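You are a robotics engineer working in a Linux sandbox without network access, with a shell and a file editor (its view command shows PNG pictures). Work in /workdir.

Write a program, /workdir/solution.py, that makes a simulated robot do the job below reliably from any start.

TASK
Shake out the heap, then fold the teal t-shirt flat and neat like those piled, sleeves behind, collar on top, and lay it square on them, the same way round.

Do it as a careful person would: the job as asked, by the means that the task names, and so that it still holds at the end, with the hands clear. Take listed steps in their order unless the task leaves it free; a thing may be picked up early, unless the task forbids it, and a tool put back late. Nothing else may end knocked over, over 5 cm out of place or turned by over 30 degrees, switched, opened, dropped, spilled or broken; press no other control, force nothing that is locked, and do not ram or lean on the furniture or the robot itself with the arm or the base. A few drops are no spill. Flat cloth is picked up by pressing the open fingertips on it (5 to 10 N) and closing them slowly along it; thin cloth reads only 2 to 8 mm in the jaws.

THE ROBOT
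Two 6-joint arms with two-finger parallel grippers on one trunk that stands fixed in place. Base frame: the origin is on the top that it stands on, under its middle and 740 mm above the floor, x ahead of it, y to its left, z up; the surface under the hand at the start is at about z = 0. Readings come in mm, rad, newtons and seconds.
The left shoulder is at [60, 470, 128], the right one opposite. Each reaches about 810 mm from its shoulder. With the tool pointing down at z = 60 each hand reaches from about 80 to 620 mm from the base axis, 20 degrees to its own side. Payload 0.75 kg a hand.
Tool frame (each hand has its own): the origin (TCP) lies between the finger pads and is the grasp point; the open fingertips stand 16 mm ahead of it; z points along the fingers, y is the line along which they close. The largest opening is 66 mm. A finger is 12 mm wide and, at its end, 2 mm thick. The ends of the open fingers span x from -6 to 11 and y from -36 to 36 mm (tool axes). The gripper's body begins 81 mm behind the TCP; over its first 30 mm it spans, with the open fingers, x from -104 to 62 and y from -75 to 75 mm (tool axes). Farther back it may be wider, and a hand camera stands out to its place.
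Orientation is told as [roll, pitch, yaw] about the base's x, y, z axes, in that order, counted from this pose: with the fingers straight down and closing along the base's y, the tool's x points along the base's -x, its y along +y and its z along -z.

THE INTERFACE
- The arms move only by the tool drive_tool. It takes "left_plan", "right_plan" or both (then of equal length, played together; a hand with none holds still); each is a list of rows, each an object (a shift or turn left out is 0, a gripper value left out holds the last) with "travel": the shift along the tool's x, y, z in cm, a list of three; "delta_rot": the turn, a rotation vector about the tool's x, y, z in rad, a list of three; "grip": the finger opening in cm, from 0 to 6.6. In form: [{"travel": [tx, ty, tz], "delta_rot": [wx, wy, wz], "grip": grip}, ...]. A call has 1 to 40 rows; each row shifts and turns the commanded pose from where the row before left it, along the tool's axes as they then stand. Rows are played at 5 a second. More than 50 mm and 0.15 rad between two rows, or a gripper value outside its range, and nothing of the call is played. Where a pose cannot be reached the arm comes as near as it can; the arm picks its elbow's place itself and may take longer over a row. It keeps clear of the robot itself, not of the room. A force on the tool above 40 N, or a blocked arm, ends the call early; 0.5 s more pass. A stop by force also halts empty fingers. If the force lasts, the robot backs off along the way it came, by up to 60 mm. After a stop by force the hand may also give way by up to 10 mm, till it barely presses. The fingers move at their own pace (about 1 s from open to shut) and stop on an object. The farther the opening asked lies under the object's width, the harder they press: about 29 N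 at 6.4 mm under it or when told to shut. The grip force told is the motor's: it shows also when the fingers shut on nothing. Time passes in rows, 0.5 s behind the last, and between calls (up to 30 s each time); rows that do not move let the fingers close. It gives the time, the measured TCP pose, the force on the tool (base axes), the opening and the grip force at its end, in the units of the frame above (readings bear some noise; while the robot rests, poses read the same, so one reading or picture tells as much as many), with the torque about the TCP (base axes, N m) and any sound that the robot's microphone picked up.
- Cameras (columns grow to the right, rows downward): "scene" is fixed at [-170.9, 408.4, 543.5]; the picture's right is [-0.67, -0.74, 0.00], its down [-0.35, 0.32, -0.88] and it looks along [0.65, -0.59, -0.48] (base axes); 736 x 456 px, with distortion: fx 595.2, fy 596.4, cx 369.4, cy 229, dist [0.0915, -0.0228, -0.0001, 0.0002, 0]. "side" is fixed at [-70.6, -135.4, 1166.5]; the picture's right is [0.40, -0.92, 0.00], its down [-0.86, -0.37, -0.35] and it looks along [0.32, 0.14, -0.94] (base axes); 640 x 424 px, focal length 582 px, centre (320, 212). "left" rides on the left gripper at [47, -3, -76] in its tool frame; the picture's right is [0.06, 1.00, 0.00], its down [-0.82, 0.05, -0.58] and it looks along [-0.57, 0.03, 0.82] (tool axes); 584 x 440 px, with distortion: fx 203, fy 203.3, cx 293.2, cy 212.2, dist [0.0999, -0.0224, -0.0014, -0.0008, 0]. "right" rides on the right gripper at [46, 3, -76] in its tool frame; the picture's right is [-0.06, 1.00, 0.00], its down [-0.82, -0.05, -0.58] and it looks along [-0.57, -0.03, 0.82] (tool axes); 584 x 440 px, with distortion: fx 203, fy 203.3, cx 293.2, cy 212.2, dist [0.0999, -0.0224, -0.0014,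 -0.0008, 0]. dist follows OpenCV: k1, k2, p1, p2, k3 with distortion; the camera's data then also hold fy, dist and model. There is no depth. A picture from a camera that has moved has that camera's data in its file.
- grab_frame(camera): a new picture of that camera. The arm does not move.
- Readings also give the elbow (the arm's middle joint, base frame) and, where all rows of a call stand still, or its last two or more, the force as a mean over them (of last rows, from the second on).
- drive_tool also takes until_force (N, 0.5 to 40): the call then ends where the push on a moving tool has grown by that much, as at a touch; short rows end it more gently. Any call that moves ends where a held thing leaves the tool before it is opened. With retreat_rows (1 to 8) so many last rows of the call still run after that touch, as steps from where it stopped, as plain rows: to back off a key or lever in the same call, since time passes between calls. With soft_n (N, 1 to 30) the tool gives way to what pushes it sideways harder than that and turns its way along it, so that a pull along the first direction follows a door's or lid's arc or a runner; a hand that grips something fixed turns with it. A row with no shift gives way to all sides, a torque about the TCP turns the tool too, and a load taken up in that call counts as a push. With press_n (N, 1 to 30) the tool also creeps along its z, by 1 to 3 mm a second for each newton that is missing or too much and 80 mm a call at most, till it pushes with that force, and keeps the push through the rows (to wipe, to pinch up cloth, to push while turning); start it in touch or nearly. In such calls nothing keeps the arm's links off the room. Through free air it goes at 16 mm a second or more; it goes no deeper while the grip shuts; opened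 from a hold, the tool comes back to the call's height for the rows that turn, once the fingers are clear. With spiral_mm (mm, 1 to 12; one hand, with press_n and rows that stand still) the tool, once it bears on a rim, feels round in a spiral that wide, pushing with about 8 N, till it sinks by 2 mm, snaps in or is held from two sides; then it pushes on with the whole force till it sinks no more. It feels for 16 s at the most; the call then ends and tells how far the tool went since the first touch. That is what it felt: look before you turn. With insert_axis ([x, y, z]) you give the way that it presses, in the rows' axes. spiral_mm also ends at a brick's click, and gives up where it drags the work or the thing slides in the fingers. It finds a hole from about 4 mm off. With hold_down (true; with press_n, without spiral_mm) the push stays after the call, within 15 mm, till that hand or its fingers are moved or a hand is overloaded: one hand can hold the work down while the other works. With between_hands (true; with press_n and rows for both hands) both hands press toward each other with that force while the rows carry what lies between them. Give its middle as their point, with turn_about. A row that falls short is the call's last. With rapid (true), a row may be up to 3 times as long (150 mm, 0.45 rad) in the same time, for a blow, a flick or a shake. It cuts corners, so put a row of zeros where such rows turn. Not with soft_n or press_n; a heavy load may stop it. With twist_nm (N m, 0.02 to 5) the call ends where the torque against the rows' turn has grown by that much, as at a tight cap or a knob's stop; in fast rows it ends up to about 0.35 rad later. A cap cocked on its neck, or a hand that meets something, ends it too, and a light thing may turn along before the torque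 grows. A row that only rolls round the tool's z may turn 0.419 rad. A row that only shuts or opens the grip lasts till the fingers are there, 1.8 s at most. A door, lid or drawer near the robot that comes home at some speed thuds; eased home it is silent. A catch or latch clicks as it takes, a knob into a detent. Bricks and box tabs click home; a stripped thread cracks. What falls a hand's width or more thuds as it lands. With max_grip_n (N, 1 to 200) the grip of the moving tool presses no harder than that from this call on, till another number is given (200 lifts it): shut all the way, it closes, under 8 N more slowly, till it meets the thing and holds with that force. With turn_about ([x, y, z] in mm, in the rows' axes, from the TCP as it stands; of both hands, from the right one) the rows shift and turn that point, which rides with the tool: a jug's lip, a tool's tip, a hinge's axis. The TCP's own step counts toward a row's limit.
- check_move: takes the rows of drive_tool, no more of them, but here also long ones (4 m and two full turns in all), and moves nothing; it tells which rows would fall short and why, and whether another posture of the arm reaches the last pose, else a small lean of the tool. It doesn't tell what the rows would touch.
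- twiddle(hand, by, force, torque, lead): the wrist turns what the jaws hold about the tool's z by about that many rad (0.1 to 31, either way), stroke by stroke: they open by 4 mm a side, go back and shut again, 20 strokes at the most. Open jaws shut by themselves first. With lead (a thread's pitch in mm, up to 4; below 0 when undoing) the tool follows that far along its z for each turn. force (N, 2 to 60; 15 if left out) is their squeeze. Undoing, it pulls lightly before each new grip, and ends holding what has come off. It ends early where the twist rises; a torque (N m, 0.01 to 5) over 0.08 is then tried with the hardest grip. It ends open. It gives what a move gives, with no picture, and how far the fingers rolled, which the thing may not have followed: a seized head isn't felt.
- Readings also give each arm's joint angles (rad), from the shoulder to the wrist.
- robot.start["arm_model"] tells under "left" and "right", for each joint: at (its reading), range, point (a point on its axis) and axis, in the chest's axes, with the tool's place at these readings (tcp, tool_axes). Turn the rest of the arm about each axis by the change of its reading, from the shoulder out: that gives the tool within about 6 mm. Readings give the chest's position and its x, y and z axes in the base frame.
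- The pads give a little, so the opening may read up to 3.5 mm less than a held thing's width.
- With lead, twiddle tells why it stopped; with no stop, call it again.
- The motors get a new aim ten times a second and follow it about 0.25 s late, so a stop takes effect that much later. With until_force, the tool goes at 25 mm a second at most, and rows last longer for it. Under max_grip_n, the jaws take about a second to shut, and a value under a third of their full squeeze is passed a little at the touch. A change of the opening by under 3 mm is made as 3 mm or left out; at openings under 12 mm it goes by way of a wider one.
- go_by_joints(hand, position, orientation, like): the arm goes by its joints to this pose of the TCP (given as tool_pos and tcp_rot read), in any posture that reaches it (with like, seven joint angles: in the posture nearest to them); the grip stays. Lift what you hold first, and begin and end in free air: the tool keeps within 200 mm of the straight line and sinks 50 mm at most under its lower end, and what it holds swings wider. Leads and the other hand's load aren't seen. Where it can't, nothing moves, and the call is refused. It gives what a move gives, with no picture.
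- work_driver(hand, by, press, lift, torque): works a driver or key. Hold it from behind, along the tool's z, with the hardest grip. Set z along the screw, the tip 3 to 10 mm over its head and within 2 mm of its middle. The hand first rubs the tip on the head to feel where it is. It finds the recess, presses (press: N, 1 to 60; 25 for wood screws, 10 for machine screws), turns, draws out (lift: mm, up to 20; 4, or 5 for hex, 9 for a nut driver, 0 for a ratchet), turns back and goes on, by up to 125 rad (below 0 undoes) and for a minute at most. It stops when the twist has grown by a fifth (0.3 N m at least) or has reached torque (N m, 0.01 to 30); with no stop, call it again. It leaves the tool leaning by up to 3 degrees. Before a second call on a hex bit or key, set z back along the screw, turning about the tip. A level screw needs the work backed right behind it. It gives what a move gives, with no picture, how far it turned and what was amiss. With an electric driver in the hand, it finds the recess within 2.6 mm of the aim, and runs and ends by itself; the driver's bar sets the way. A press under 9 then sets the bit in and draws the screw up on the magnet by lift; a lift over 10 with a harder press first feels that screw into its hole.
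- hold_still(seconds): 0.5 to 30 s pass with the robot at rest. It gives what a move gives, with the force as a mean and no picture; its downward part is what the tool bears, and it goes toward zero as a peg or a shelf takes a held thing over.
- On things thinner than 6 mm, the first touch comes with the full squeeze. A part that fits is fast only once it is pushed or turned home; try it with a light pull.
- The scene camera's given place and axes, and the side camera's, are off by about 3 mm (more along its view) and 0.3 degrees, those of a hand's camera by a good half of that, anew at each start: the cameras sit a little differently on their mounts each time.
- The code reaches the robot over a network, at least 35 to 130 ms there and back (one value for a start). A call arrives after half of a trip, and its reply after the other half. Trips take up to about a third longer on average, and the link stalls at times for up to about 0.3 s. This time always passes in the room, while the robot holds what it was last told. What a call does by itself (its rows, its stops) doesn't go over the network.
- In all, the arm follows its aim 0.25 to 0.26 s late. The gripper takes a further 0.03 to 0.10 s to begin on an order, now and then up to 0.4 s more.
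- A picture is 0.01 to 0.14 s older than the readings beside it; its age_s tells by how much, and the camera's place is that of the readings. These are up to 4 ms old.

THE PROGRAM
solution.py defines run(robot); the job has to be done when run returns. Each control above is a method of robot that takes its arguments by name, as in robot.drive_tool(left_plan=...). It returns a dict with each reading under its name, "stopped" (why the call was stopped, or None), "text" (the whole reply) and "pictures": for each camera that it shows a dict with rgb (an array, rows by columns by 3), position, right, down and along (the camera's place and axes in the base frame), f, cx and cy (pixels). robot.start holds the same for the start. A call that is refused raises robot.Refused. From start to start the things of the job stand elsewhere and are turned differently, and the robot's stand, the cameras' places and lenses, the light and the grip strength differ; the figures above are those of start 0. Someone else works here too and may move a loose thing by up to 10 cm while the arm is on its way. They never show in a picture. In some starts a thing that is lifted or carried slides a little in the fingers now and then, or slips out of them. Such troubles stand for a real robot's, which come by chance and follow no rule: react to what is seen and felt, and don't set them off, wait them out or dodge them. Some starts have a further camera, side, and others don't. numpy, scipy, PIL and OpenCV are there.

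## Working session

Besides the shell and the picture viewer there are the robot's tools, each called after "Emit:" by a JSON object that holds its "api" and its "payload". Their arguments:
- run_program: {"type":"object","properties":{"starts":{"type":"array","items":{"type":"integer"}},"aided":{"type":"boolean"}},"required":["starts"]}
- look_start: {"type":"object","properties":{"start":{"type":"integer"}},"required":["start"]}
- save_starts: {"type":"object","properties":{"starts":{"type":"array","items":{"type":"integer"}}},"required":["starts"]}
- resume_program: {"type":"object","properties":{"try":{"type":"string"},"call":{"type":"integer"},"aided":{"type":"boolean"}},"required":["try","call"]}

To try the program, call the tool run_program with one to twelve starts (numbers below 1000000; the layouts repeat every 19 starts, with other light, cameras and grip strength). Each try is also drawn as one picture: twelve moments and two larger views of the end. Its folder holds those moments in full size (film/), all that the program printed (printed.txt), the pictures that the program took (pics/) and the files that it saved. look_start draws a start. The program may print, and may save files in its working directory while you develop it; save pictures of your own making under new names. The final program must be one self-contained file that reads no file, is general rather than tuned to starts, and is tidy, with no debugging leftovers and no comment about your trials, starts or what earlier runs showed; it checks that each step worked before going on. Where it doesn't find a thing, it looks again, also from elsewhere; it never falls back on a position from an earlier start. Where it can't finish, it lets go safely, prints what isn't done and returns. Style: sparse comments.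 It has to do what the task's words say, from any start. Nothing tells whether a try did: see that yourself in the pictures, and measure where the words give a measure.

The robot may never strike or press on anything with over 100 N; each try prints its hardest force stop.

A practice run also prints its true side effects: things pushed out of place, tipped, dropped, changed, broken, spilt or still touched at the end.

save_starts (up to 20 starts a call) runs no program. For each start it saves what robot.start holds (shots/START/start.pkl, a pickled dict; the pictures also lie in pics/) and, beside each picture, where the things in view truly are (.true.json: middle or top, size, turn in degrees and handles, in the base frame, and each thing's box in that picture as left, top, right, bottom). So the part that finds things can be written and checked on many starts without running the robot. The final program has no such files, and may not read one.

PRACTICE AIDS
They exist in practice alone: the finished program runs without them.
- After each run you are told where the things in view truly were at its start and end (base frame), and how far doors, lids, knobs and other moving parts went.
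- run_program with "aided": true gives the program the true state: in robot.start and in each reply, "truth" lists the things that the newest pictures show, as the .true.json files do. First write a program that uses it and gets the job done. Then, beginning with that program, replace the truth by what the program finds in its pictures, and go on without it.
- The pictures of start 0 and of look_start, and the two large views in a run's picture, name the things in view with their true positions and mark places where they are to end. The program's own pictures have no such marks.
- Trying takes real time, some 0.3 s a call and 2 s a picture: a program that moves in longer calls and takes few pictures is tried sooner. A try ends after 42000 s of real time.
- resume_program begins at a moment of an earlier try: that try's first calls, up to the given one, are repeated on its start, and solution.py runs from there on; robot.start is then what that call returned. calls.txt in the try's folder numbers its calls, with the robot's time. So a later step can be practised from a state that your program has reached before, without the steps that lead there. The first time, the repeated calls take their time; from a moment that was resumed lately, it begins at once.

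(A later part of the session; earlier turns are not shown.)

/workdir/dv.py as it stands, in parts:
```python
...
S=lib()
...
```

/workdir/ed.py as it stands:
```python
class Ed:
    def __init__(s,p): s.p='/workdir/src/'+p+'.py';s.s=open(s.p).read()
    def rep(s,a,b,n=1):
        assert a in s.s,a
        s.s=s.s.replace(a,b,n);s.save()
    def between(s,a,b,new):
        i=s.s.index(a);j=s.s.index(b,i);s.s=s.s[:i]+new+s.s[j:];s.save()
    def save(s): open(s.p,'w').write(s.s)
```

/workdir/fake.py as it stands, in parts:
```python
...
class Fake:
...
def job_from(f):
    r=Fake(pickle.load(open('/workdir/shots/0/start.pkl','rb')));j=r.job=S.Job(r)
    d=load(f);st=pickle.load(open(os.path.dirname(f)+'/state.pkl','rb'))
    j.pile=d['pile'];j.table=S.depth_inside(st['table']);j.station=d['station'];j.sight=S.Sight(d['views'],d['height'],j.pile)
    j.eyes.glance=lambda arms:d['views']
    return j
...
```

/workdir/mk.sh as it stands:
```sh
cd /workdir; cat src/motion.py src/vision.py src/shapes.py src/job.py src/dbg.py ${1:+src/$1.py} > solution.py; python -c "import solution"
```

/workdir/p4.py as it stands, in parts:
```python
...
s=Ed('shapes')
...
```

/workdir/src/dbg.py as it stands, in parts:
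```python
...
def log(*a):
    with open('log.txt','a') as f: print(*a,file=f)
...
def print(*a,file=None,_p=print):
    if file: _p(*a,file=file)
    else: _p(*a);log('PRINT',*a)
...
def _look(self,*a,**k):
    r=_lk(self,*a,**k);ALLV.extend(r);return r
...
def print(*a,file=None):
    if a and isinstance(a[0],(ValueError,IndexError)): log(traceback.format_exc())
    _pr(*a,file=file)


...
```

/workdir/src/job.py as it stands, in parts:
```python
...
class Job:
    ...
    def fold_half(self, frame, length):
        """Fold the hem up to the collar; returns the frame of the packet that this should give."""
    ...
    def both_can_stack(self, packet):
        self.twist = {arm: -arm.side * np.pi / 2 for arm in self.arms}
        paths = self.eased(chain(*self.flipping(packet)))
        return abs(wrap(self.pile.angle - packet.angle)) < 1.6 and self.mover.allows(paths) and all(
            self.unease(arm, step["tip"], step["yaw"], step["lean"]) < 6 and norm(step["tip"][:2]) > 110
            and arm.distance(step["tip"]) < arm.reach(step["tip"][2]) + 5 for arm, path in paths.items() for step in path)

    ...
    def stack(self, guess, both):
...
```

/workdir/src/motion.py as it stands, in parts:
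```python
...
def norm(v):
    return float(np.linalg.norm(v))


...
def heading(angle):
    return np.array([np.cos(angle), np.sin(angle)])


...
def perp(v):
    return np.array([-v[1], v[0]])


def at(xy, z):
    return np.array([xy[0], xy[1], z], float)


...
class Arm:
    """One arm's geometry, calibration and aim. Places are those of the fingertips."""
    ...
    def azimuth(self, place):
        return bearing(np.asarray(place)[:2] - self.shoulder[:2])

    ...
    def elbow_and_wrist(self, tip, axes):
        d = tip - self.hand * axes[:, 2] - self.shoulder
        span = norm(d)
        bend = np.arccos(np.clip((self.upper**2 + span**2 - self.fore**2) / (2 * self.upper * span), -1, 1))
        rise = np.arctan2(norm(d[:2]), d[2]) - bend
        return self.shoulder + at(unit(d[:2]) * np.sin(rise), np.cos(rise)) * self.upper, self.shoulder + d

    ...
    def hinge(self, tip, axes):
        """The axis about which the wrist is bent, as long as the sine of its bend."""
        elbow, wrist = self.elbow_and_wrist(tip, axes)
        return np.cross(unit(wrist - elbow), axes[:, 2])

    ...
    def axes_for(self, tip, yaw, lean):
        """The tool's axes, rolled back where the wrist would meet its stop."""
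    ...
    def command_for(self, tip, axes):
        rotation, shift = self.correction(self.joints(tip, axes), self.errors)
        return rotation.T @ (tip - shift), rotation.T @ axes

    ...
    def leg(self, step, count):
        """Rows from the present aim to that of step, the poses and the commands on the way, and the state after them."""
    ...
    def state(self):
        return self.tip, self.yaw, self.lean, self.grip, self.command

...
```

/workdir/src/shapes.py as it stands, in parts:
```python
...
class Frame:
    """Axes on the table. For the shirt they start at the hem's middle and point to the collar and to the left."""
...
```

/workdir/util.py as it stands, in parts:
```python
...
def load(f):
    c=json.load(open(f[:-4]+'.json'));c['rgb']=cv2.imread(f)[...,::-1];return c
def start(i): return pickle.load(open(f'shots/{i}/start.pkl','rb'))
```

```bash
cd /workdir; grep -n -B14 -A30 "can't take that pose" runs/044_start162/log.txt | cut -c1-330 | head -150
```

```text
227-< plan_grasps [{left:{yaw:-2.88, lean:[-0.5 -0.1], grip:32}}, 8.71]
228-< plan_grasps [{left:{yaw:-2.88, lean:[-0.5 -0.1], grip:32}}, 8.85]
229-< plan_grasps [{right:{yaw:1.46, lean:[0.1 0.7], grip:45}}, 12.48]
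230-< plan_grasps [{right:{yaw:1.76, lean:[-0.1  0.5], grip:40}}, 1.61]
231-< plan_grasps [{right:{yaw:2.01, lean:[-0.2  0.5], grip:40}}, 3.14]
232-< plan_grasps [{right:{yaw:2.26, lean:[-0.3  0.4], grip:40}}, 4.67]
233-< plan_grasps [{right:{yaw:2.66, lean:[-0.4  0.2], grip:36}}, 7.11]
234-< plan_grasps [{right:{yaw:2.66, lean:[-0.4  0.2], grip:32}}, 7.25]
235-< plan_grasps [{right:{yaw:2.66, lean:[-0.4  0.2], grip:32}}, 7.40]
236-> pinch call 138 [{left:G([95.7 51.3],-6,sp 0.0), right:G([ 91.7 -46.7],-6,sp 0.0)}]
237-< plan_grasps [{left:{yaw:-1.68, lean:[-0.1 -0.5], grip:45}, right:{yaw:1.46, lean:[0.1 0.7], grip:45}}, 13.66]
238-  reg 182(5,2.0) 114(4,1.3)
239-  go 139 t223 real 2627  | l [ 96.  51. 135.] e [ 1. -4. -3.] F [ 1. -2.  5.] o 45.0 | r [ 92. -47. 135.] e [ 1. -4. -2.] F [1. 1. 6.] o 44.9
240-  reg - -
241:  TEXT 142 3 rows right hand out of reach, approached as far as the arm can: row 3 (row 3: the arm can't take that pose from this posture; short by 17.0 mm and 0.0 rad)
242-  go 142 t226 real 2630  | l [95. 51. 40.] e [-0. -2. -2.] F [ 1. -2.  6.] o 45.0 | r [ 93. -50.  57.] e [ 0.  0. -1.] F [-1. -0.  0.] o 44.9
243-  go 143 t227 real 2658  | l [96. 51.  2.] e [ 0. -8. 10.] F [ 1.  1. 18.] o 44.7 | r [ 92. -47.   3.] e [-0.  4.  8.] F [ 1. -1. 13.] o 45.0
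244-  go 144 t230 real 2747  | l [96. 51.  2.] e [ 9. -8. 10.] F [ 3.  2. 15.] o 3.4 | r [ 92. -47.   3.] e [2. 5. 9.] F [ 1.  0. 12.] o 2.6
245:  TEXT 145 11 rows right hand out of reach, approached as far as the arm can: row 1 (row 1: the arm can't take that pose from this posture; short by 7.0 mm and 0.017 rad)
246:  TEXT 146 10 rows right hand out of reach, approached as far as the arm can: row 1 (row 1: the arm can't take that pose from this posture; short by 21.0 mm and 0.035 rad)
247:  TEXT 147 9 rows right hand out of reach, approached as far as the arm can: row 1 (row 1: the arm can't take that pose from this posture; short by 25.0 mm and 0.017 rad)
248:  TEXT 148 8 rows right hand out of reach, approached as far as the arm can: row 1 (row 1: the arm can't take that pose from this posture; short by 26.0 mm and 0.017 rad)
249-  go 148 t234 real 2862  | l [148.  48.  73.] e [ -3.   6. -16.] F [-1. -3. -7.] o 3.2 | r [101. -51.  18.] e [-3.  0. -4.] F [-1.  4. -3.] o 2.5
250-  go 148 t234 real 2862  | l [148.  48.  73.] e [ -3.   6. -16.] F [-1. -3. -7.] o 3.2 | r [101. -51.  18.] e [-3.  0. -4.] F [-1.  4. -3.] o 2.5
251-  go 148 t234 real 2862  | l [148.  48.  73.] e [ -3.   6. -16.] F [-1. -3. -7.] o 3.2 | r [101. -51.  18.] e [-3.  0. -4.] F [-1.  4. -3.] o 2.5
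252-  go 148 t234 real 2862  | l [148.  48.  73.] e [ -3.   6. -16.] F [-1. -3. -7.] o 3.2 | r [101. -51.  18.] e [-3.  0. -4.] F [-1.  4. -3.] o 2.5
253:  SETBACK fold_half out of reach, approached as far as the arm can: row 1 (row 1: the arm can't take that pose from this posture
254:PRINT out of reach, approached as far as the arm can: row 1 (row 1: the arm can't take that pose from this posture
255-> recover call 148 []
256-  go 149 t235 real 2901  | l [148.  48.  73.] e [ -1.   6. -15.] F [-0. -1. -7.] o 40.3 | r [101. -51.  18.] e [-4. -0. -4.] F [-1. -0. -1.] o 39.4
257-  go 150 t236 real 2923  | l [148.  48. 140.] e [ -1.   4. -17.] F [ 0. -1. -6.] o 40.3
258:  TEXT 151 4 rows right hand out of reach, approached as far as the arm can: row 2 (row 2: the arm can't take that pose from this posture; short by 38.0 mm and 0.0 rad)
259-  go 151 t238 real 2943  | r [ 98. -51.  20.] e [-1.  0. -6.] F [-2.  3. -2.] o 39.5
260-  go 152 t240 real 2987  | r [ 147. -101.  140.] e [ -2.  -2. -10.] F [-0.  1. -8.] o 39.5
261-> observe call 152 [[303.7 -25.3], 5.00]
262-  TEXT 153 7 rows right hand out of reach, approached as far as the arm can: row 4 (row 4: joint 6 at its end (1 is at the shoulder); short by 20.0 mm and 0.052 rad)
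263-  TEXT 154 3 rows right hand out of reach, approached as far as the arm can: row 1 (row 1: joint 6 at its end (1 is at the shoulder); short by 21.0 mm and 0.052 rad)
264-  go 154 t243 real 2989  | l [200. 131. 311.] e [  1.  -4. -13.] F [ 1. -1. -7.] o 66.0 | r [ 189. -170.  278.] e [-1.  2. -6.] F [-1. -1. -7.] o 65.5
265-  go 154 t243 real 2989  | l [200. 131. 311.] e [  1.  -4. -13.] F [ 1. -1. -7.] o 66.0 | r [ 189. -170.  278.] e [-1.  2. -6.] F [-1. -1. -7.] o 65.5
266-  go 155 t246 real 2991  | l [290. 410. 300.] e [-1.  1. -4.] F [-4. -2. -6.] o 66.0
267-  go 156 t248 real 2994  | r [ 290. -410.  300.] e [-4.  2. -8.] F [-6.  2. -6.] o 65.5
268-  go 157 t248 real 2994  | l [290. 410. 300.] e [ 1.  1. -2.] F [6. 1. 5.] o 66.0 | r [ 290. -410.  300.] e [-3.  2. -9.] F [ 0. -2. -4.] o 65.5
269-  go 158 t250 real 2996  | l [215. 154. 360.] e [-2. -1. -4.] F [ -3.   8. -11.] o 66.0
270-  TEXT 159 7 rows right hand out of reach, approached as far as the arm can: row 6 (row 6: joint 4, 6 at its end (1 is at the shoulder); short by 39.0 mm and 0.017 rad)
271-  TEXT 160 1 rows right hand out of reach, approached as far as the arm can: row 1 (row 1: joint 4, 6 at its end (1 is at the shoulder); short by 37.0 mm and 0.017 rad)
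272-  go 160 t253 real 2998  | r [ 222. -233.  349.] e [ 1. -2. -1.] F [ -3.  -5. -10.] o 65.5
273-  go 160 t253 real 2998  | r [ 222. -233.  349.] e [ 1. -2. -1.] F [ -3.  -5. -10.] o 65.5
274-  SETBACK observe out of reach, approached as far as the arm can: row 1 (row 1: joint 4, 6 at its end (1 is at the shoulder)
275-PRINT out of reach, approached as far as the arm can: row 1 (row 1: joint 4, 6 at its end (1 is at the shoulder)
276-> recover call 160 []
277-  go 161 t254 real 2999  | l [215. 154. 360.] e [-1. -1. -4.] F [-3.  7. -8.] o 66.0 | r [ 222. -233.  349.] e [ 0. -1. -0.] F [-3. -4. -7.] o 65.5
278-> observe call 161 []
279-  TEXT 162 2 rows right hand out of reach, approached as far as the arm can: row 1 (row 1: joint 4, 6 at its end (1 is at the shoulder); short by 43.0 mm and 0.017 rad)
280-  TEXT 163 1 rows right hand out of reach, approached as far as the arm can: row 1 (row 1: joint 4, 6 at its end (1 is at the shoulder); short by 42.0 mm and 0.017 rad)
281-  go 163 t256 real 3001  | l [214. 161. 360.] e [ 0. -7. -5.] F [  4. -10.   9.] o 66.0 | r [ 222. -233.  349.] e [-0.  1.  0.] F [-3. -6. -8.] o 65.5
282-  go 163 t256 real 3001  | l [214. 161. 360.] e [ 0. -7. -5.] F [  4. -10.   9.] o 66.0 | r [ 222. -233.  349.] e [-0.  1.  0.] F [-3. -6. -8.] o 65.5
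283-  go 164 t258 real 3003  | l [290. 410. 300.] e [-0. -2.  0.] F [ 2. -2.  5.] o 66.0
284-  go 165 t260 real 3005  | r [ 290. -410.  300.] e [2. 3. 4.] F [ 1. -0.  4.] o 65.5
285-  go 166 t261 real 3006  | l [290. 410. 300.] e [-0. -2. -0.] F [-1. -2.  2.] o 66.0 | r [ 290. -410.  300.] e [1. 3. 2.] F [-2. -1. -2.] o 65.5
286-  go 167 t263 real 3007  | l [214. 161. 360.] e [ 1.  0. -6.] F [ -4.   8. -11.] o 66.0
287-  TEXT 168 7 rows right hand out of reach, approached as far as the arm can: row 6 (row 6: joint 4, 6 at its end (1 is at the shoulder); short by 40.0 mm and 0.0 rad)
288-  TEXT 169 1 rows right hand out of reach, approached as far as the arm can: row 1 (row 1: joint 4, 6 at its end (1 is at the shoulder); short by 41.0 mm and 0.0 rad)
--
623-< plan_grasps [{left:{yaw:-2.72, lean:[-0.5 -0.2], grip:32}}, 7.60]
624-< plan_grasps [{left:{yaw:-2.72, lean:[-0.5 -0.2], grip:32}}, 7.75]
625-< plan_grasps [{right:{yaw:1.62, lean:[-0.   0.5], grip:45}}, 0.88]
626-< plan_grasps [{right:{yaw:1.92, lean:[-0.2  0.5], grip:40}}, 2.73]
627-< plan_grasps [{right:{yaw:2.17, lean:[-0.3  0.4], grip:40}}, 4.26]
628-< plan_grasps [{right:{yaw:2.42, lean:[-0.4  0.3], grip:40}}, 5.80]
629-< plan_grasps [{right:{yaw:2.82, lean:[-0.5  0.2], grip:36}}, 8.25]
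630-< plan_grasps [{right:{yaw:2.82, lean:[-0.5  0.2], grip:32}}, 8.39]
631-< plan_grasps [{right:{yaw:2.82, lean:[-0.5  0.2], grip:32}}, 8.54]
632-> pinch call 361 [{left:G([87.9 55.5],3,sp 0.0), right:G([ 99.6 -64.4],3,sp 0.0)}]
633-< plan_grasps [{left:{yaw:-1.52, lean:[ 0.  -0.7], grip:45}, right:{yaw:1.62, lean:[-0.   0.5], grip:45}}, 10.58]
634-  reg 150(5,1.8) 118(4,1.4)
635-  go 362 t563 real 6756  | l [ 88.  55. 135.] e [-0. -3.  3.] F [ 2. -1.  6.] o 44.9 | r [100. -64. 135.] e [-1. -2.  4.] F [1. 2. 5.] o 45.0
636-  reg - -
637:  TEXT 365 3 rows left hand out of reach, approached as far as the arm can: row 3 (row 3: the arm can't take that pose from this posture; short by 18.0 mm and 0.0 rad)
638-  go 365 t565 real 6760  | l [89. 53. 58.] e [-0.  0.  1.] F [-1. -2.  5.] o 44.9 | r [ 99. -64.  40.] e [-2. -4.  4.] F [-0.  1.  6.] o 45.0
639:  TEXT 366 4 rows left hand out of reach, approached as far as the arm can: row 1 (row 1: the arm can't take that pose from this posture; short by 11.0 mm and 0.0 rad)
640-  go 366 t566 real 6769  | l [89. 53. 56.] e [-0.  0.  1.] F [-1. -2.  6.] o 44.9 | r [ 98. -67.  31.] e [ 0. -1.  3.] F [-0. -3.  2.] o 45.0
641:  SETBACK pinch out of reach, approached as far as the arm can: row 1 (row 1: the arm can't take that pose from this posture
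642:PRINT out of reach, approached as far as the arm can: row 1 (row 1: the arm can't take that pose from this posture
643-> recover call 366 []
644-  go 367 t567 real 6792  | l [89. 53. 56.] e [-0.  0.  1.] F [-1.  1.  4.] o 44.9 | r [ 98. -67.  31.] e [ 0. -2.  2.] F [-1. -1.  4.] o 45.0
645-  go 368 t569 real 6829  | l [ 89.  53. 140.] e [  0.   3. -14.] F [-0. -1. -8.] o 44.9
646-  go 369 t570 real 6854  | r [ 98. -67. 140.] e [  1.  -2. -11.] F [ 0.  1. -7.] o 45.0
647-> observe call 369 [[303.9   5.6], 5.00]
648-  go 370 t573 real 6856  | l [211. 183. 360.] e [ 3. -3. -2.] F [ -3.   7. -11.] o 65.8 | r [ 213. -172.  360.] e [ 1.  4. -2.] F [-4. -6. -9.] o 66.0
649-  BYJOINTS left
650-    573.7 None [ 2.5 -3.1 -5.4]
651-< observe Sight(73720,white 0)
652-  dump 32 look calls 373
653-> fold_half call 373 [Frame([ 84.9 -14.9],5.3), 216.18]
654-> strip_frame call 373 [Frame([ 84.9 -14.9],5.3)]
655-< strip_frame Frame([89.3 -3.1],2.9)
656-< plan_grasps [{left:{yaw:-1.52, lean:[ 0.  -0.7], grip:45}}, 10.10]
657-< plan_grasps [{left:{yaw:-1.82, lean:[-0.1 -0.5], grip:40}}, 1.93]
658-< plan_grasps [{left:{yaw:-2.07, lean:[-0.2 -0.4], grip:40}}, 3.44]
659-< plan_grasps [{left:{yaw:-2.32, lean:[-0.3 -0.4], grip:40}}, 5.00]
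660-< plan_grasps [{left:{yaw:-2.72, lean:[-0.5 -0.2], grip:36}}, 7.42]
661-< plan_grasps [{left:{yaw:-2.72, lean:[-0.5 -0.2], grip:32}}, 7.59]
662-< plan_grasps [{left:{yaw:-2.72, lean:[-0.5 -0.2], grip:32}}, 7.75]
663-< plan_grasps [{right:{yaw:1.62, lean:[-0.   0.5], grip:45}}, 0.89]
664-< plan_grasps [{right:{yaw:1.92, lean:[-0.2  0.5], grip:40}}, 2.73]
665-< plan_grasps [{right:{yaw:2.17, lean:[-0.3  0.4], grip:40}}, 4.27]
666-< plan_grasps [{right:{yaw:2.42, lean:[-0.4  0.3], grip:40}}, 5.81]
667-< plan_grasps [{right:{yaw:2.82, lean:[-0.5  0.2], grip:36}}, 8.26]
668-< plan_grasps [{right:{yaw:2.82, lean:[-0.5  0.2], grip:32}}, 8.40]
669-< plan_grasps [{right:{yaw:2.82, lean:[-0.5  0.2], grip:32}}, 8.55]
670-> pinch call 373 [{left:G([87.9 55.2],3,sp 0.0), right:G([ 99.9 -66.2],3,sp 0.0)}]
671-< plan_grasps [{left:{yaw:-1.52, lean:[ 0.  -0.7], grip:45}, right:{yaw:1.62, lean:[-0.   0.5], grip:45}}, 10.99]
672-  reg 149(5,2.0) 109(3,1.3)
673-  go 374 t578 real 6864  | l [ 88.  55. 135.] e [-1.  4. -2.] F [ 1. -1.  5.] o 44.9 | r [100. -66. 135.] e [ 1. -2.  3.] F [1. 0. 5.] o 45.0
674-  reg - -
675:  TEXT 377 3 rows left hand out of reach, approached as far as the arm can: row 3 (row 3: the arm can't take that pose from this posture; short by 21.0 mm and 0.0 rad)
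676-  go 377 t580 real 6868  | l [87. 59. 61.] e [-0. -0. -2.] F [-2. -0.  5.] o 44.9 | r [100. -66.  40.] e [-0. -4.  4.] F [0. 0. 5.] o 45.0
677:  TEXT 378 4 rows left hand out of reach, approached as far as the arm can: row 1 (row 1: the arm can't take that pose from this posture; short by 12.0 mm and 0.0 rad)
678-  go 378 t581 real 6876  | l [87. 59. 58.] e [-0.  0. -2.] F [-2. -2.  6.] o 44.9 | r [100. -69.  31.] e [-0.  1.  4.] F [0. 1. 5.] o 45.0
679:  SETBACK pinch out of reach, approached as far as the arm can: row 1 (row 1: the arm can't take that pose from this posture
680:PRINT out of reach, approached as far as the arm can: row 1 (row 1: the arm can't take that pose from this posture
681-> recover call 378 []
682-  go 379 t582 real 6899  | l [87. 59. 58.] e [-1.  1. -3.] F [-1.  3.  3.] o 44.9 | r [100. -69.  31.] e [-0.  1.  3.] F [0. 1. 6.] o 45.0
683:  TEXT 380 3 rows left hand out of reach, approached as far as the arm can: row 2 (row 2: the arm can't take that pose from this posture; short by 37.0 mm and 0.017 rad)
684-  go 380 t583 real 6926  | l [87. 61. 63.] e [ 0.  1. -9.] F [ 2.  0. -3.] o 44.9
685:  TEXT 381 4 rows left hand out of reach, approached as far as the arm can: row 1 (row 1: the arm can't take that pose from this posture; short by 22.0 mm and 0.0 rad)
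686-  go 382 t586 real 6965  | l [137. 110. 140.] e [-4. -1. -8.] F [-0. -1. -9.] o 44.9
687-  go 382 t586 real 6965  | l [137. 110. 140.] e [-4. -1. -8.] F [-0. -1. -9.] o 44.9
688-  go 383 t587 real 6985  | r [100. -69. 140.] e [  0.  -1. -10.] F [ 0.  1. -7.] o 45.0
689-> observe call 383 [[303.9   5.6], 5.00]
690-  go 384 t589 real 6987  | l [211. 183. 360.] e [-0. -2.  0.] F [ -4.   7. -10.] o 65.8 | r [ 213. -172.  360.] e [1. 3. 1.] F [ -4.  -7. -10.] o 66.0
691-  BYJOINTS left
692-    590.1 None [ 0.8 -2.2 -3.9]
693-< observe Sight(73760,white 0)
694-  dump 33 look calls 387
695-> fold_half call 387 [Frame([ 84.9 -14.9],5.3), 216.18]
696-> strip_frame call 387 [Frame([ 84.9 -14.9],5.3)]
697-< strip_frame Frame([89.  -3.9],3.0)
698-< plan_grasps [{left:{yaw:-1.52, lean:[ 0.  -0.7], grip:45}}, 10.15]
699-< plan_grasps [{left:{yaw:-1.82, lean:[-0.1 -0.5], grip:40}}, 1.92]
700-< plan_grasps [{left:{yaw:-2.07, lean:[-0.2 -0.4], grip:40}}, 3.43]
701-< plan_grasps [{left:{yaw:-2.32, lean:[-0.3 -0.4], grip:40}}, 4.96]
702-< plan_grasps [{left:{yaw:-2.72, lean:[-0.5 -0.2], grip:36}}, 7.41]
703-< plan_grasps [{left:{yaw:-2.72, lean:[-0.5 -0.2], grip:32}}, 7.58]
704-< plan_grasps [{left:{yaw:-2.72, lean:[-0.5 -0.2], grip:32}}, 7.74]
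705-< plan_grasps [{right:{yaw:1.62, lean:[-0.   0.5], grip:45}}, 0.88]
706-< plan_grasps [{right:{yaw:1.92, lean:[-0.2  0.5], grip:40}}, 2.74]
707-< plan_grasps [{right:{yaw:2.17, lean:[-0.3  0.4], grip:40}}, 4.28]
708-< plan_grasps [{right:{yaw:2.42, lean:[-0.4  0.3], grip:40}}, 5.82]
709-< plan_grasps [{right:{yaw:2.82, lean:[-0.5  0.2], grip:36}}, 8.27]
```

```bash
cd /workdir; grep -h "TEXT" runs/04[1-4]_*/log.txt | sed -E 's/[0-9]+(\.[0-9]+)?/N/g' | cut -c1-260 | sort | uniq -c | sort -rn | head -30; grep -c "can't take" runs/04[1-4]_*/log.txt | grep -v ":0"
```

```text
     27   TEXT N N rows right hand out of reach, approached as far as the arm can: row N (row N: the arm can't take that pose from this posture; short by N mm and N rad)
     19   TEXT N N rows left hand out of reach, approached as far as the arm can: row N (row N: the arm can't take that pose from this posture; short by N mm and N rad)
     16   TEXT N N rows right hand out of reach, approached as far as the arm can: row N (row N: joint N, N at its end (N is at the shoulder); short by N mm and N rad)
     15   TEXT N N rows right hand out of reach, approached as far as the arm can: row N (row N: the arm would meet the robot's body; short by N mm and N rad)
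      6   TEXT N N rows left hand out of reach, approached as far as the arm can: row N (row N: the arm would meet the robot's body; short by N mm and N rad) stopped in row N (left hand): the force on the tool passed its limit at N N (the readings are from after the s
      4   TEXT N N rows stopped in row N (left hand): the held thing left the tool; the commanded pose is now the measured one
      3   TEXT N N rows stopped in row N (right hand): the force on the tool changed by as much as was asked; the commanded pose now lies on the row's line, as far along as the tool got
      3   TEXT N N rows right hand out of reach, approached as far as the arm can: row N (row N: joint N at its end (N is at the shoulder); short by N mm and N rad)
      3   TEXT N N rows left hand out of reach, approached as far as the arm can: row N (row N: the arm would meet the robot's body; short by N mm and N rad)
      2   TEXT N N rows right hand out of reach, approached as far as the arm can: row N (row N: the arm is stretched; short by N mm and N rad)
      2   TEXT N N rows left hand out of reach, approached as far as the arm can: row N (row N: the arm is stretched; short by N mm and N rad)
      2   TEXT N N rows left hand out of reach, approached as far as the arm can: row N (row N: joint N at its end (N is at the shoulder); short by N mm and N rad)
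      1   TEXT N N rows stopped in row N (right hand): the held thing left the tool; the commanded pose is now the measured one
      1   TEXT N N rows stopped in row N (right hand): the force on the tool passed its limit at N N (the readings are from after the stop); the commanded pose is now the measured one
      1   TEXT N N rows stopped in row N (left hand): the force on the tool passed its limit at N N (the readings are from after the stop); the commanded pose is now the measured one
runs/043_start119/log.txt:3
runs/043_start124/log.txt:2
runs/043_start128/log.txt:6
runs/044_start103/log.txt:3
runs/044_start107/log.txt:1
runs/044_start109/log.txt:2
runs/044_start138/log.txt:15
runs/044_start153/log.txt:6
runs/044_start162/log.txt:24
```

```bash
cd /workdir; for r in 043_start119 043_start124 043_start128 044_start103 044_start107 044_start109 044_start153 044_start138; do echo "== $r"; awk '/^> /{s=$2} /can.t take/ && /TEXT/{print s, $0; getline; print "      ", $0}' runs/$r/log.txt | sed -E 's/out of reach, approached as far as the arm can://; s/the arm can.t take that pose from this posture/CANT/' | cut -c1-200; done
```

```text
== 043_start119
pinch   TEXT 138 11 rows right hand  row 1 (row 1: CANT; short by 6.0 mm and 0.035 rad)
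         TEXT 139 10 rows right hand  row 1 (row 1: CANT; short by 21.0 mm and 0.052 rad)
pinch   TEXT 140 9 rows right hand  row 1 (row 1: CANT; short by 23.0 mm and 0.035 rad)
         go 141 t221 real 2038  | l [253.  33. 170.] e [-4.  1. -7.] F [-8.  8. -4.] o 2.7 | r [231. -94. 170.] e [-9. -1. -9.] F [-0.  2. -5.] o 3.9
== 043_start124
pinch   TEXT 147 11 rows left hand  row 1 (row 1: CANT; short by 9.0 mm and 0.017 rad)
         TEXT 148 10 rows left hand  row 1 (row 1: CANT; short by 23.0 mm and 0.035 rad)
== 043_start128
pinch   TEXT 144 3 rows left hand  row 3 (row 3: CANT; short by 7.0 mm and 0.017 rad)
         go 144 t219 real 2363  | l [97. 40. 35.] e [ 4.  1. -1.] F [ 1. -2.  4.] o 44.9 | r [ 88. -95.  40.] e [-1. -3. -2.] F [-1.  3.  5.] o 44.9
pinch   TEXT 145 3 rows left hand  row 1 (row 1: CANT; short by 11.0 mm and 0.017 rad)
         go 145 t220 real 2378  | l [97. 42. 33.] e [ 5.  1. -1.] F [ 1. -1.  6.] o 44.9 | r [ 88. -97.  28.] e [ 0.  0. -2.] F [1. 2. 6.] o 44.9
recover   TEXT 161 4 rows left hand  row 2 (row 2: CANT; short by 41.0 mm and 0.0 rad)
         go 161 t238 real 2569  | l [110.  40.  23.] e [ -9.   8. -11.] F [ 2. -2. -5.] o 45.2
recover   TEXT 162 6 rows left hand  row 2 (row 2: CANT; short by 29.0 mm and 0.07 rad)
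         go 163 t241 real 2628  | l [159.  90. 140.] e [-4.  5. -6.] F [ 1. -2. -8.] o 44.9
== 044_start103
pinch   TEXT 186 29 rows right hand  row 2 (row 2: CANT; short by 24.0 mm and 0.087 rad)
         TEXT 187 27 rows right hand  row 1 (row 1: CANT; short by 27.0 mm and 0.035 rad)
pinch   TEXT 188 26 rows right hand  row 1 (row 1: CANT; short by 27.0 mm and 0.017 rad)
         go 189 t279 real 3845  | l [380. 236. 290.] e [ 1. -8. -8.] F [12. -8.  5.] o 5.5 | r [358. 122. 290.] e [ 1. -1. -9.] F [-10. -19.  -9.] o 5.2
== 044_start107
pinch   TEXT 162 12 rows left hand  row 1 (row 1: CANT; short by 7.0 mm and 0.017 rad)
         go 163 t234 real 2867  | l [248.  14. 170.] e [-3.  3. -7.] F [-7. 11. -3.] o 3.6 | r [ 234. -101.  170.] e [-2. -3. -7.] F [-6. -7. -4.] o 2.2
== 044_start109
pinch   TEXT 393 11 rows left hand  row 1 (row 1: CANT; short by 7.0 mm and 0.017 rad)
         TEXT 394 10 rows left hand  row 1 (row 1: CANT; short by 23.0 mm and 0.052 rad)
== 044_start153
pinch   TEXT 170 3 rows right hand  row 3 (row 3: CANT; short by 7.0 mm and 0.0 rad)
         go 170 t276 real 3126  | l [264. -55.  40.] e [ 1.  3. -1.] F [-2.  1.  3.] o 48.0 | r [ 208. -156.   47.] e [ 0. -0.  5.] F [-0.  1.  1.] o 48.0
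pinch   TEXT 173 33 rows right hand  row 1 (row 1: CANT; short by 9.0 mm and 0.035 rad)
         TEXT 174 32 rows right hand  row 1 (row 1: CANT; short by 22.0 mm and 0.035 rad)
pinch   TEXT 175 31 rows right hand  row 1 (row 1: CANT; short by 23.0 mm and 0.017 rad)
         TEXT 176 30 rows right hand  row 1 (row 1: CANT; short by 24.0 mm and 0.017 rad)
pinch   TEXT 177 29 rows right hand  row 1 (row 1: CANT; short by 23.0 mm and 0.017 rad)
         go 178 t292 real 3823  | l [481. 267. 291.] e [  5.  -4. -15.] F [14. -4.  5.] o 5.8 | r [393. 191. 291.] e [-0. -4. -0.] F [ -8. -18.  -5.] o 6.1
== 044_start138
pinch   TEXT 148 3 rows right hand  row 3 (row 3: CANT; short by 28.0 mm and 0.0 rad)
         go 148 t211 real 2513  | l [77. 46. 40.] e [-1.  2. -1.] F [ 0. -2.  5.] o 45.5 | r [ 62. -76.  68.] e [-0.  0. -2.] F [-0.  1.  5.] o 45.1
pinch   TEXT 162 12 rows right hand  row 2 (row 2: CANT; short by 20.0 mm and 0.087 rad)
         TEXT 163 10 rows right hand  row 1 (row 1: CANT; short by 26.0 mm and 0.035 rad)
pinch   TEXT 164 9 rows right hand  row 1 (row 1: CANT; short by 26.0 mm and 0.035 rad)
         TEXT 165 8 rows right hand  row 1 (row 1: CANT; short by 27.0 mm and 0.017 rad)
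pinch   TEXT 176 3 rows right hand  row 3 (row 3: CANT; short by 27.0 mm and 0.0 rad)
         go 176 t246 real 2899  | l [73. 52. 40.] e [-3.  3. -3.] F [ 0. -1.  5.] o 45.1 | r [ 60. -73.  67.] e [-0. -0. -1.] F [-2.  1.  4.] o 45.1
pinch   TEXT 364 3 rows right hand  row 3 (row 3: CANT; short by 17.0 mm and 0.0 rad)
         go 364 t549 real 7439  | l [91. 29. 40.] e [-0.  0.  1.] F [-1. -2.  4.] o 45.1 | r [  83. -118.   56.] e [-1. -1.  6.] F [ 1. -0.  0.] o 45.1
pinch   TEXT 371 10 rows right hand  row 1 (row 1: CANT; short by 6.0 mm and 0.017 rad)
         TEXT 372 9 rows right hand  row 1 (row 1: CANT; short by 14.0 mm and 0.017 rad)
```

```bash
cd /workdir; cat > ck.py <<'E'
import re,glob,pickle,sys,numpy as np,solution as S
s0=pickle.load(open('shots/0/start.pkl','rb'))
rows=[]
for d in sorted(glob.glob('runs/04[2-4]_*')):
    try: st=pickle.load(open(d+'/state.pkl','rb'));L=open(d+'/log.txt').read().split('\n')
    except Exception: continue
    arms={n:S.Arm(n,s0) for n in('left','right')}
    for a,(e,m) in zip(arms.values(),st['arms']): a.errors=e
    ctx=''
    for i,l in enumerate(L):
        if l.startswith('> ') and not l.startswith('> pinch') and l.split()[1] in('fold_half','stack','spread','lay_flat','turn_over','carry_over','take_off'): ctx=l.split()[1]
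        if l.startswith('> pinch') and L[i+1].startswith('< plan_grasps [{'):
            j=i+2
            while j<len(L) and not L[j].startswith(('> ','< ')): j+=1
            blk=' '.join(L[i:j])
            for n,a in arms.items():
                m=re.search(n+r':G\(\[\s*(\S+)\s+(\S+?)\s*\],(-?\d+)',l);p=re.search(n+r':\{yaw:(\S+), lean:\[\s*(\S+)\s+(\S+?)\s*\]',L[i+1])
                if not(m and p): continue
                tip=np.array([float(m[1]),float(m[2]),3.]);yaw=float(p[1]);lean=np.array([float(p[2]),float(p[3])])
                ax=a.axes_for(tip,yaw,lean);t,x=a.command_for(tip,ax);h=a.hinge(t,x);w=a.elbow_and_wrist(t,x)[1]
                ac=S.at(S.perp(S.heading(a.azimuth(w))),0);f=h@ac
                rows.append((ctx,round(f,2),round(float(np.sqrt(max(h@h-f*f,0))),2),(n+' hand out of reach') in blk and "can't take" in blk,d[5:],n,tip[:2].round().tolist(),lean.tolist()))
for c in('fold_half','stack','spread','lay_flat','turn_over','carry_over'):
    r=sorted([x for x in rows if x[0]==c],key=lambda x:x[1]);print(c,len(r))
    for x in r:
        if x[1]<0.2 or x[3]: print('  ',*x[1:])
E
python ck.py
```

```text
fold_half 82
   -0.21 0.07 True 044_start138 right [86.0, -114.0] [0.0, 0.7]
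   -0.16 0.01 True 044_start138 right [64.0, -73.0] [0.0, 0.7]
   -0.16 0.01 True 044_start138 right [64.0, -73.0] [0.0, 0.7]
   -0.16 0.0 True 044_start138 right [60.0, -71.0] [0.0, 0.7]
   -0.15 0.11 True 043_start119 right [67.0, -64.0] [-0.1, 0.7]
   -0.14 0.02 False 043_start128 left [94.0, 40.0] [0.0, -0.7]
   -0.13 0.01 True 043_start128 left [88.0, 32.0] [-0.0, -0.7]
   -0.13 0.01 False 043_start128 left [88.0, 33.0] [0.0, -0.7]
   -0.13 0.01 False 043_start128 left [88.0, 32.0] [-0.0, -0.7]
   -0.13 0.02 False 043_start128 left [94.0, 37.0] [0.0, -0.7]
   -0.13 0.02 False 043_start128 left [94.0, 38.0] [0.0, -0.7]
   -0.13 0.02 True 044_start162 left [88.0, 56.0] [0.0, -0.7]
   -0.13 0.02 True 044_start162 left [88.0, 55.0] [0.0, -0.7]
   -0.13 0.02 True 044_start162 left [88.0, 55.0] [0.0, -0.7]
   -0.12 0.03 False 043_start128 left [102.0, 35.0] [0.0, -0.7]
   -0.12 0.03 False 043_start128 left [102.0, 33.0] [0.0, -0.7]
   -0.12 0.03 False 043_start128 left [102.0, 33.0] [0.0, -0.7]
   -0.11 0.03 True 043_start124 left [92.0, 51.0] [-0.0, -0.7]
   -0.11 0.07 True 044_start162 right [92.0, -47.0] [0.1, 0.7]
   -0.08 0.1 True 044_start109 left [86.0, 42.0] [-0.1, -0.7]
   -0.06 0.16 True 044_start107 left [84.0, 32.0] [-0.1, -0.7]
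   -0.02 0.5 False 044_start153 left [86.0, 35.0] [-0.4, -0.7]
   0.11 0.08 False 043_start123 right [120.0, -130.0] [-0.0, 0.5]
   0.16 0.51 False 043_start127 left [91.0, -9.0] [-0.4, -0.6]
   0.16 0.13 False 044_start103 right [65.0, -91.0] [0.1, 0.5]
   0.17 0.07 False 043_start129 right [96.0, -100.0] [-0.0, 0.5]
   0.17 0.06 False 044_start91 right [94.0, -104.0] [-0.0, 0.5]
   0.18 0.04 False 043_start124 right [84.0, -79.0] [0.0, 0.5]
stack 37
   -0.36 0.09 True 044_start153 right [208.0, -156.0] [0.4, 0.7]
   -0.24 0.12 True 044_start103 right [224.0, -160.0] [0.4, 0.6]
   -0.18 0.34 False 043_start120 right [143.0, -176.0] [0.4, 0.6]
   0.17 0.38 False 044_start155 right [162.0, -157.0] [0.4, 0.4]
   0.18 0.38 False 044_start136 right [158.0, -149.0] [0.4, 0.4]
   0.19 0.15 False 044_start153 right [197.0, -152.0] [0.3, 0.4]
spread 204
lay_flat 350
turn_over 22
carry_over 120
```

```bash
cd /workdir; cp -r src old/src_044; cat fake5.py; cat adv.py
```

```text
from fake import *
import re
Fake.Refused=KeyError
for r in [f for a in sys.argv[1:] for f in sorted(glob.glob('runs/'+a))]:
    last=None
    for l in open(r+'/log.txt'):
        if l.startswith('  dump') and ' look ' in l: last=int(l.split()[1])
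        if l.startswith('< packet_frame'):
            n=[float(x) for x in re.findall(r'-?\d+\.?\d*',l.split('Frame')[1])];p=S.Frame(n[:2],np.radians(n[2]))
            j=job_from(f'{r}/{last:02d}_look.pkl');j.observe=lambda *a:j.sight;j.find_pile=lambda *a:0;j.check_pile=lambda a:0
            rel=j.release
            def spy(w,*a):
                print('   release at',[j.pile.coords(arm.tip[:2]).round(1) for arm in w]);rel(w,*a)
            j.release=spy
            b=j.both_can_stack(p);print(r,b)
            try: j.stack(p,b)
            except S.Setback as e: print(r,e,[x.name+':'+str(x.lineno) for x in traceback.extract_tb(e.__traceback__)][0:4])
            break
"""dry run of advance on dumped states. adv.py zoom cols run..."""
from fake import *
import re
from multiprocessing import Pool
Fake.Refused=KeyError
z=float(sys.argv[1]);cols=int(sys.argv[2])
def nums(t): return [float(x) for x in re.findall(r'-?\d+\.?\d*',t)]
class Stop(Exception): pass
def one(a):
    f,acts,held,lays=a;j=job_from(f);s=j.sight;j.observe=lambda *a:s
    j.released=held if held is not None else list(j.station.place([(25,146),(25,-146)]));j.lays=lays
    m=s.points.mean(0) if len(s.points) else np.array([250,0]);fit=300
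    c=Canvas(mosaic([v for v in s.views if v.focal[0]<260],3.),(m[0]-fit,m[0]+fit,m[1]-fit,m[1]+fit),z)
    for p in j.released: c.dot(p,(0,0,255))
    def pinch(g):
        for x in g.values(): c.dot(x.place,(255,0,0))
        raise Stop
    j.pinch=pinch
    try: j.advance();what='none'
    except (Stop,S.Setback) as e: what=[x.name for x in traceback.extract_tb(e.__traceback__)][2]+' '+str(e)
    c.text(f[14:-9]+' was '+' '.join(acts[:1]));c.text(what,1);return c.im
jobs=[]
for r in [f[5:] for a in sys.argv[3:] for f in sorted(glob.glob('runs/'+a))]:
    last=None;prev=None;go=None;lays=0
    for l in open(f'runs/{r}/log.txt'):
        if l.startswith('  go') and '| l' in l and '| r' in l and prev=='spread' and ' o 4' in l: go=[np.array(nums(x)[:2]) for x in l.split('|')[1:]]
        if l.startswith('  dump') and ' look ' in l:
            last=[f'runs/{r}/{int(l.split()[1]):02d}_look.pkl',[],go,lays]
            if prev=='spread' and go or prev=='lay_flat': jobs.append(last)
            prev=go=None
        m=re.match(r'> (spread|lay_flat|turn_over|pull_out|fold_sides|take_off|lay_from)',l)
        if m and last: last[1].append(m[1]);prev=m[1];lays=lays+1 if prev=='lay_flat' else 0
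sheet(Pool(2).map(one,jobs),cols)
```

```bash
cd /workdir; python - <<'E'
from ed import Ed
m=Ed('motion')
m.rep('''    def joints(self, tip, axes):''','''    def bend(self, tip, axes):
        """The sine of the wrist's downward bend. Rows cannot take the arm through a straight wrist."""
        tip, axes = self.command_for(tip, axes)
        return self.hinge(tip, axes)[:2] @ perp(heading(self.azimuth(self.elbow_and_wrist(tip, axes)[1])))

    def joints(self, tip, axes):''')
j=Ed('job')
j.rep("+ 600 * max(0.18 - norm(arm.hinge(*arm.command_for(tip, axes))), 0))","+ 600 * max(0.14 - arm.bend(tip, axes), 0))")
j.rep("(-0.5, 0.5), (7, 5)):","(-0.5, 0.5), (7, 9)):")
j.rep("""                + 60 * max(abs(arm.azimuth(wrist)) - 2.75, 0))""","""                + 60 * max(abs(arm.azimuth(wrist)) - 2.75, 0) + 100 * (tip[2] < 150) * max(0.1 - arm.bend(tip, axes), 0))""")
E
./mk.sh
cat > fake6.py <<'E'
"""dry run of fold_half and stack: bends along the way"""
from fake import *
import re
from multiprocessing import Pool
Fake.Refused=KeyError
def one(r):
    out=[];last=None;done=set()
    for l in open(r+'/log.txt'):
        if l.startswith('  dump') and ' look ' in l: last=int(l.split()[1])
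        k='half' if l.startswith('> fold_half') else 'stack' if l.startswith('< packet_frame') else None
        if not k or k in done: continue
        done.add(k)
        n=[float(x) for x in re.findall(r'-?\d+\.?\d*',l.split('Frame')[1])];p=S.Frame(n[:2],np.radians(n[2]))
        j=job_from(f'{r}/{last:02d}_look.pkl');j.observe=lambda *a:j.sight;j.find_pile=lambda *a:0;j.check_pile=lambda a:0;j.smooth=lambda s:0
        for a,(e,m) in zip(j.arms,pickle.load(open(r+'/state.pkl','rb'))['arms']): a.errors=e
        B=[];pg=j.plan_grasps;P=[]
        def spy(g): x=pg(g);P[:]=[x];return x
        j.plan_grasps=spy;leg=S.Arm.leg
        def leg2(s,step,count):
            x=leg(s,step,count)
            for t,ax in x[1]:
                b=s.bend(t,ax);h=s.hinge(*s.command_for(t,ax));B.append((b,np.sqrt(max(h@h-b*b,0)),s.name,*t.round()))
            return x
        S.Arm.leg=leg2
        try:
            if k=='half': j.fold_half(p,n[3]);w=''
            else: w=j.both_can_stack(p);B.clear();j.stack(p,w)
        except S.Setback as e: w=str(e)
        S.Arm.leg=leg
        b=min(B) if B else (9,9);c=min(B,key=lambda x:np.hypot(max(x[0],0),x[1])) if B else (9,9)
        out.append(f'{r[5:]} {k} {w} cost {P and round(P[0][1])} lean {P and P[0][0] and [round(S.norm(v["lean"]),2) for v in P[0][0].values()]} min {b[0]:.2f} {b[1]:.2f} {[x if isinstance(x,str) else int(x) for x in b[2:]]} near {c[0]:.2f} {c[1]:.2f}')
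    return out
for o in Pool(2).map(one,[f for a in sys.argv[1:] for f in sorted(glob.glob('runs/'+a))]): print(*o,sep='\n')
E
time python fake6.py '044_*' '043_*'; rm -f log.txt
```

```text
044_start103 half  cost 21 lean [0.5, 0.5] min 0.18 0.14 ['right', 65, -91, 3] near 0.18 0.14
044_start103 stack True cost 9 lean [0.5, 0.37] min 0.32 0.07 ['right', 223, -159, 4] near 0.32 0.07
044_start107 half  cost 15 lean [0.62, 0.5] min 0.16 0.35 ['left', 87, 38, 2] near 0.21 0.08
044_start107 stack True cost 6 lean [0.5, 0.5] min 0.30 0.22 ['right', 278, -105, 2] near 0.30 0.22
044_start109 half the sides are not folded evenly cost [] lean [] min 9.00 9.00 [] near 9.00 9.00
044_start109 stack False cost 6 lean [0.0] min 0.93 0.02 ['left', 449, 340, 162] near 0.93 0.02
044_start133 half  cost 31 lean [0.5, 0.5] min 0.26 0.19 ['left', 92, 68, 3] near 0.26 0.16
044_start133 stack False cost 7 lean [0.0] min 0.90 0.04 ['left', 388, -80, 290] near 0.90 0.04
044_start136 half  cost 10 lean [0.5, 0.5] min 0.32 0.47 ['right', 265, -267, 28] near 0.32 0.47
044_start136 stack True cost 12 lean [0.5, 0.5] min 0.29 0.34 ['right', 158, -148, 5] near 0.29 0.34
044_start137 half  cost 45 lean [0.5, 0.25] min 0.23 0.13 ['left', 102, 83, 3] near 0.23 0.13
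044_start137 stack False cost 4 lean [0.0] min 0.65 0.35 ['right', 264, -473, 76] near 0.65 0.35
044_start138 half  cost 15 lean [0.5, 0.5] min 0.18 0.00 ['right', 64, -73, 3] near 0.18 0.00
044_start138 stack True cost 6 lean [0.5, 0.5] min 0.09 0.10 ['right', 390, 248, 59] near 0.09 0.10
044_start140 half  cost 47 lean [0.5, 0.5] min 0.23 0.09 ['right', 65, -73, 3] near 0.23 0.09
044_start140 stack False cost 8 lean [0.0] min 0.90 0.16 ['left', 494, 267, 109] near 0.91 0.03
044_start153 half  cost 50 lean [0.62, 0.5] min 0.18 0.37 ['left', 85, 36, 2] near 0.18 0.37
044_start153 stack True cost 8 lean [0.5, 0.5] min 0.18 0.05 ['right', 207, -155, 4] near 0.18 0.05
044_start155 half  cost 9 lean [0.5, 0.5] min 0.38 0.52 ['right', 264, -263, 28] near 0.39 0.41
044_start155 stack True cost 11 lean [0.5, 0.5] min 0.24 0.26 ['right', 151, -156, 5] near 0.24 0.26
044_start162 half  cost 21 lean [0.5, 0.5] min 0.22 0.11 ['left', 96, 51, 2] near 0.22 0.02
044_start91 half  cost 17 lean [0.5, 0.5] min 0.17 0.07 ['right', 94, -104, 4] near 0.17 0.07
044_start91 stack False cost 5 lean [0.0] min 0.61 0.22 ['left', -113, 305, 75] near 0.61 0.22
043_start114 half  cost 29 lean [0.5, 0.5] min 0.22 0.14 ['left', 80, 72, 3] near 0.22 0.14
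043_start114 stack False cost 6 lean [0.0] min 0.92 0.03 ['left', 362, 144, 292] near 0.92 0.03
043_start117 half the sides are not folded evenly cost [] lean [] min 9.00 9.00 [] near 9.00 9.00
043_start118 half  cost 3 lean [0.5, 0.5] min 0.22 0.05 ['right', 96, -57, 2] near 0.22 0.05
043_start118 stack False cost 4 lean [0.0] min 0.75 0.09 ['right', 262, -474, 78] near 0.75 0.09
043_start119 half  cost 18 lean [0.5, 0.5] min 0.23 0.22 ['right', 68, -69, 3] near 0.28 0.12
043_start119 stack True cost 6 lean [0.5, 0.5] min 0.18 0.14 ['right', 397, 235, 61] near 0.18 0.14
043_start120 half  cost 31 lean [0.5, 0.5] min 0.35 0.41 ['right', 18, -111, 4] near 0.35 0.41
043_start120 stack True cost 14 lean [0.38, 0.5] min 0.21 0.25 ['right', 142, -175, 5] near 0.21 0.25
043_start121 half  cost 79 lean [0.5, 0.5] min 0.25 0.11 ['right', 76, -55, 2] near 0.25 0.11
043_start121 stack False cost 8 lean [0.0] min 0.90 0.16 ['left', 495, 268, 109] near 0.90 0.03
043_start123 half  cost 6 lean [0.5, 0.38] min 0.30 0.09 ['right', 120, -130, 4] near 0.30 0.09
043_start123 stack False cost 5 lean [0.12] min 0.63 0.58 ['left', 94, 283, 52] near 0.72 0.45
043_start124 half  cost 23 lean [0.5, 0.5] min 0.18 0.02 ['right', 84, -79, 3] near 0.18 0.02
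043_start124 stack False cost 5 lean [0.0] min 0.88 0.23 ['left', 472, 353, 162] near 0.88 0.23
043_start127 half  cost 42 lean [0.75, 0.5] min 0.15 0.55 ['left', 91, -9, 1] near 0.40 0.34
043_start127 stack True cost 8 lean [0.5, 0.5] min 0.29 0.28 ['right', 130, -162, 5] near 0.29 0.28
043_start128 half  cost 29 lean [0.5, 0.5] min 0.21 0.07 ['right', 88, -95, 4] near 0.21 0.07
043_start129 half  cost 30 lean [0.5, 0.5] min 0.18 0.10 ['right', 96, -100, 4] near 0.18 0.10
043_start129 stack False cost 5 lean [0.0] min 0.62 0.21 ['left', -114, 308, 75] near 0.62 0.21
043_start134 half the sides are not folded evenly cost [] lean [] min 9.00 9.00 [] near 9.00 9.00
real	0m59.466s
user	1m55.158s
sys	0m2.061s
```

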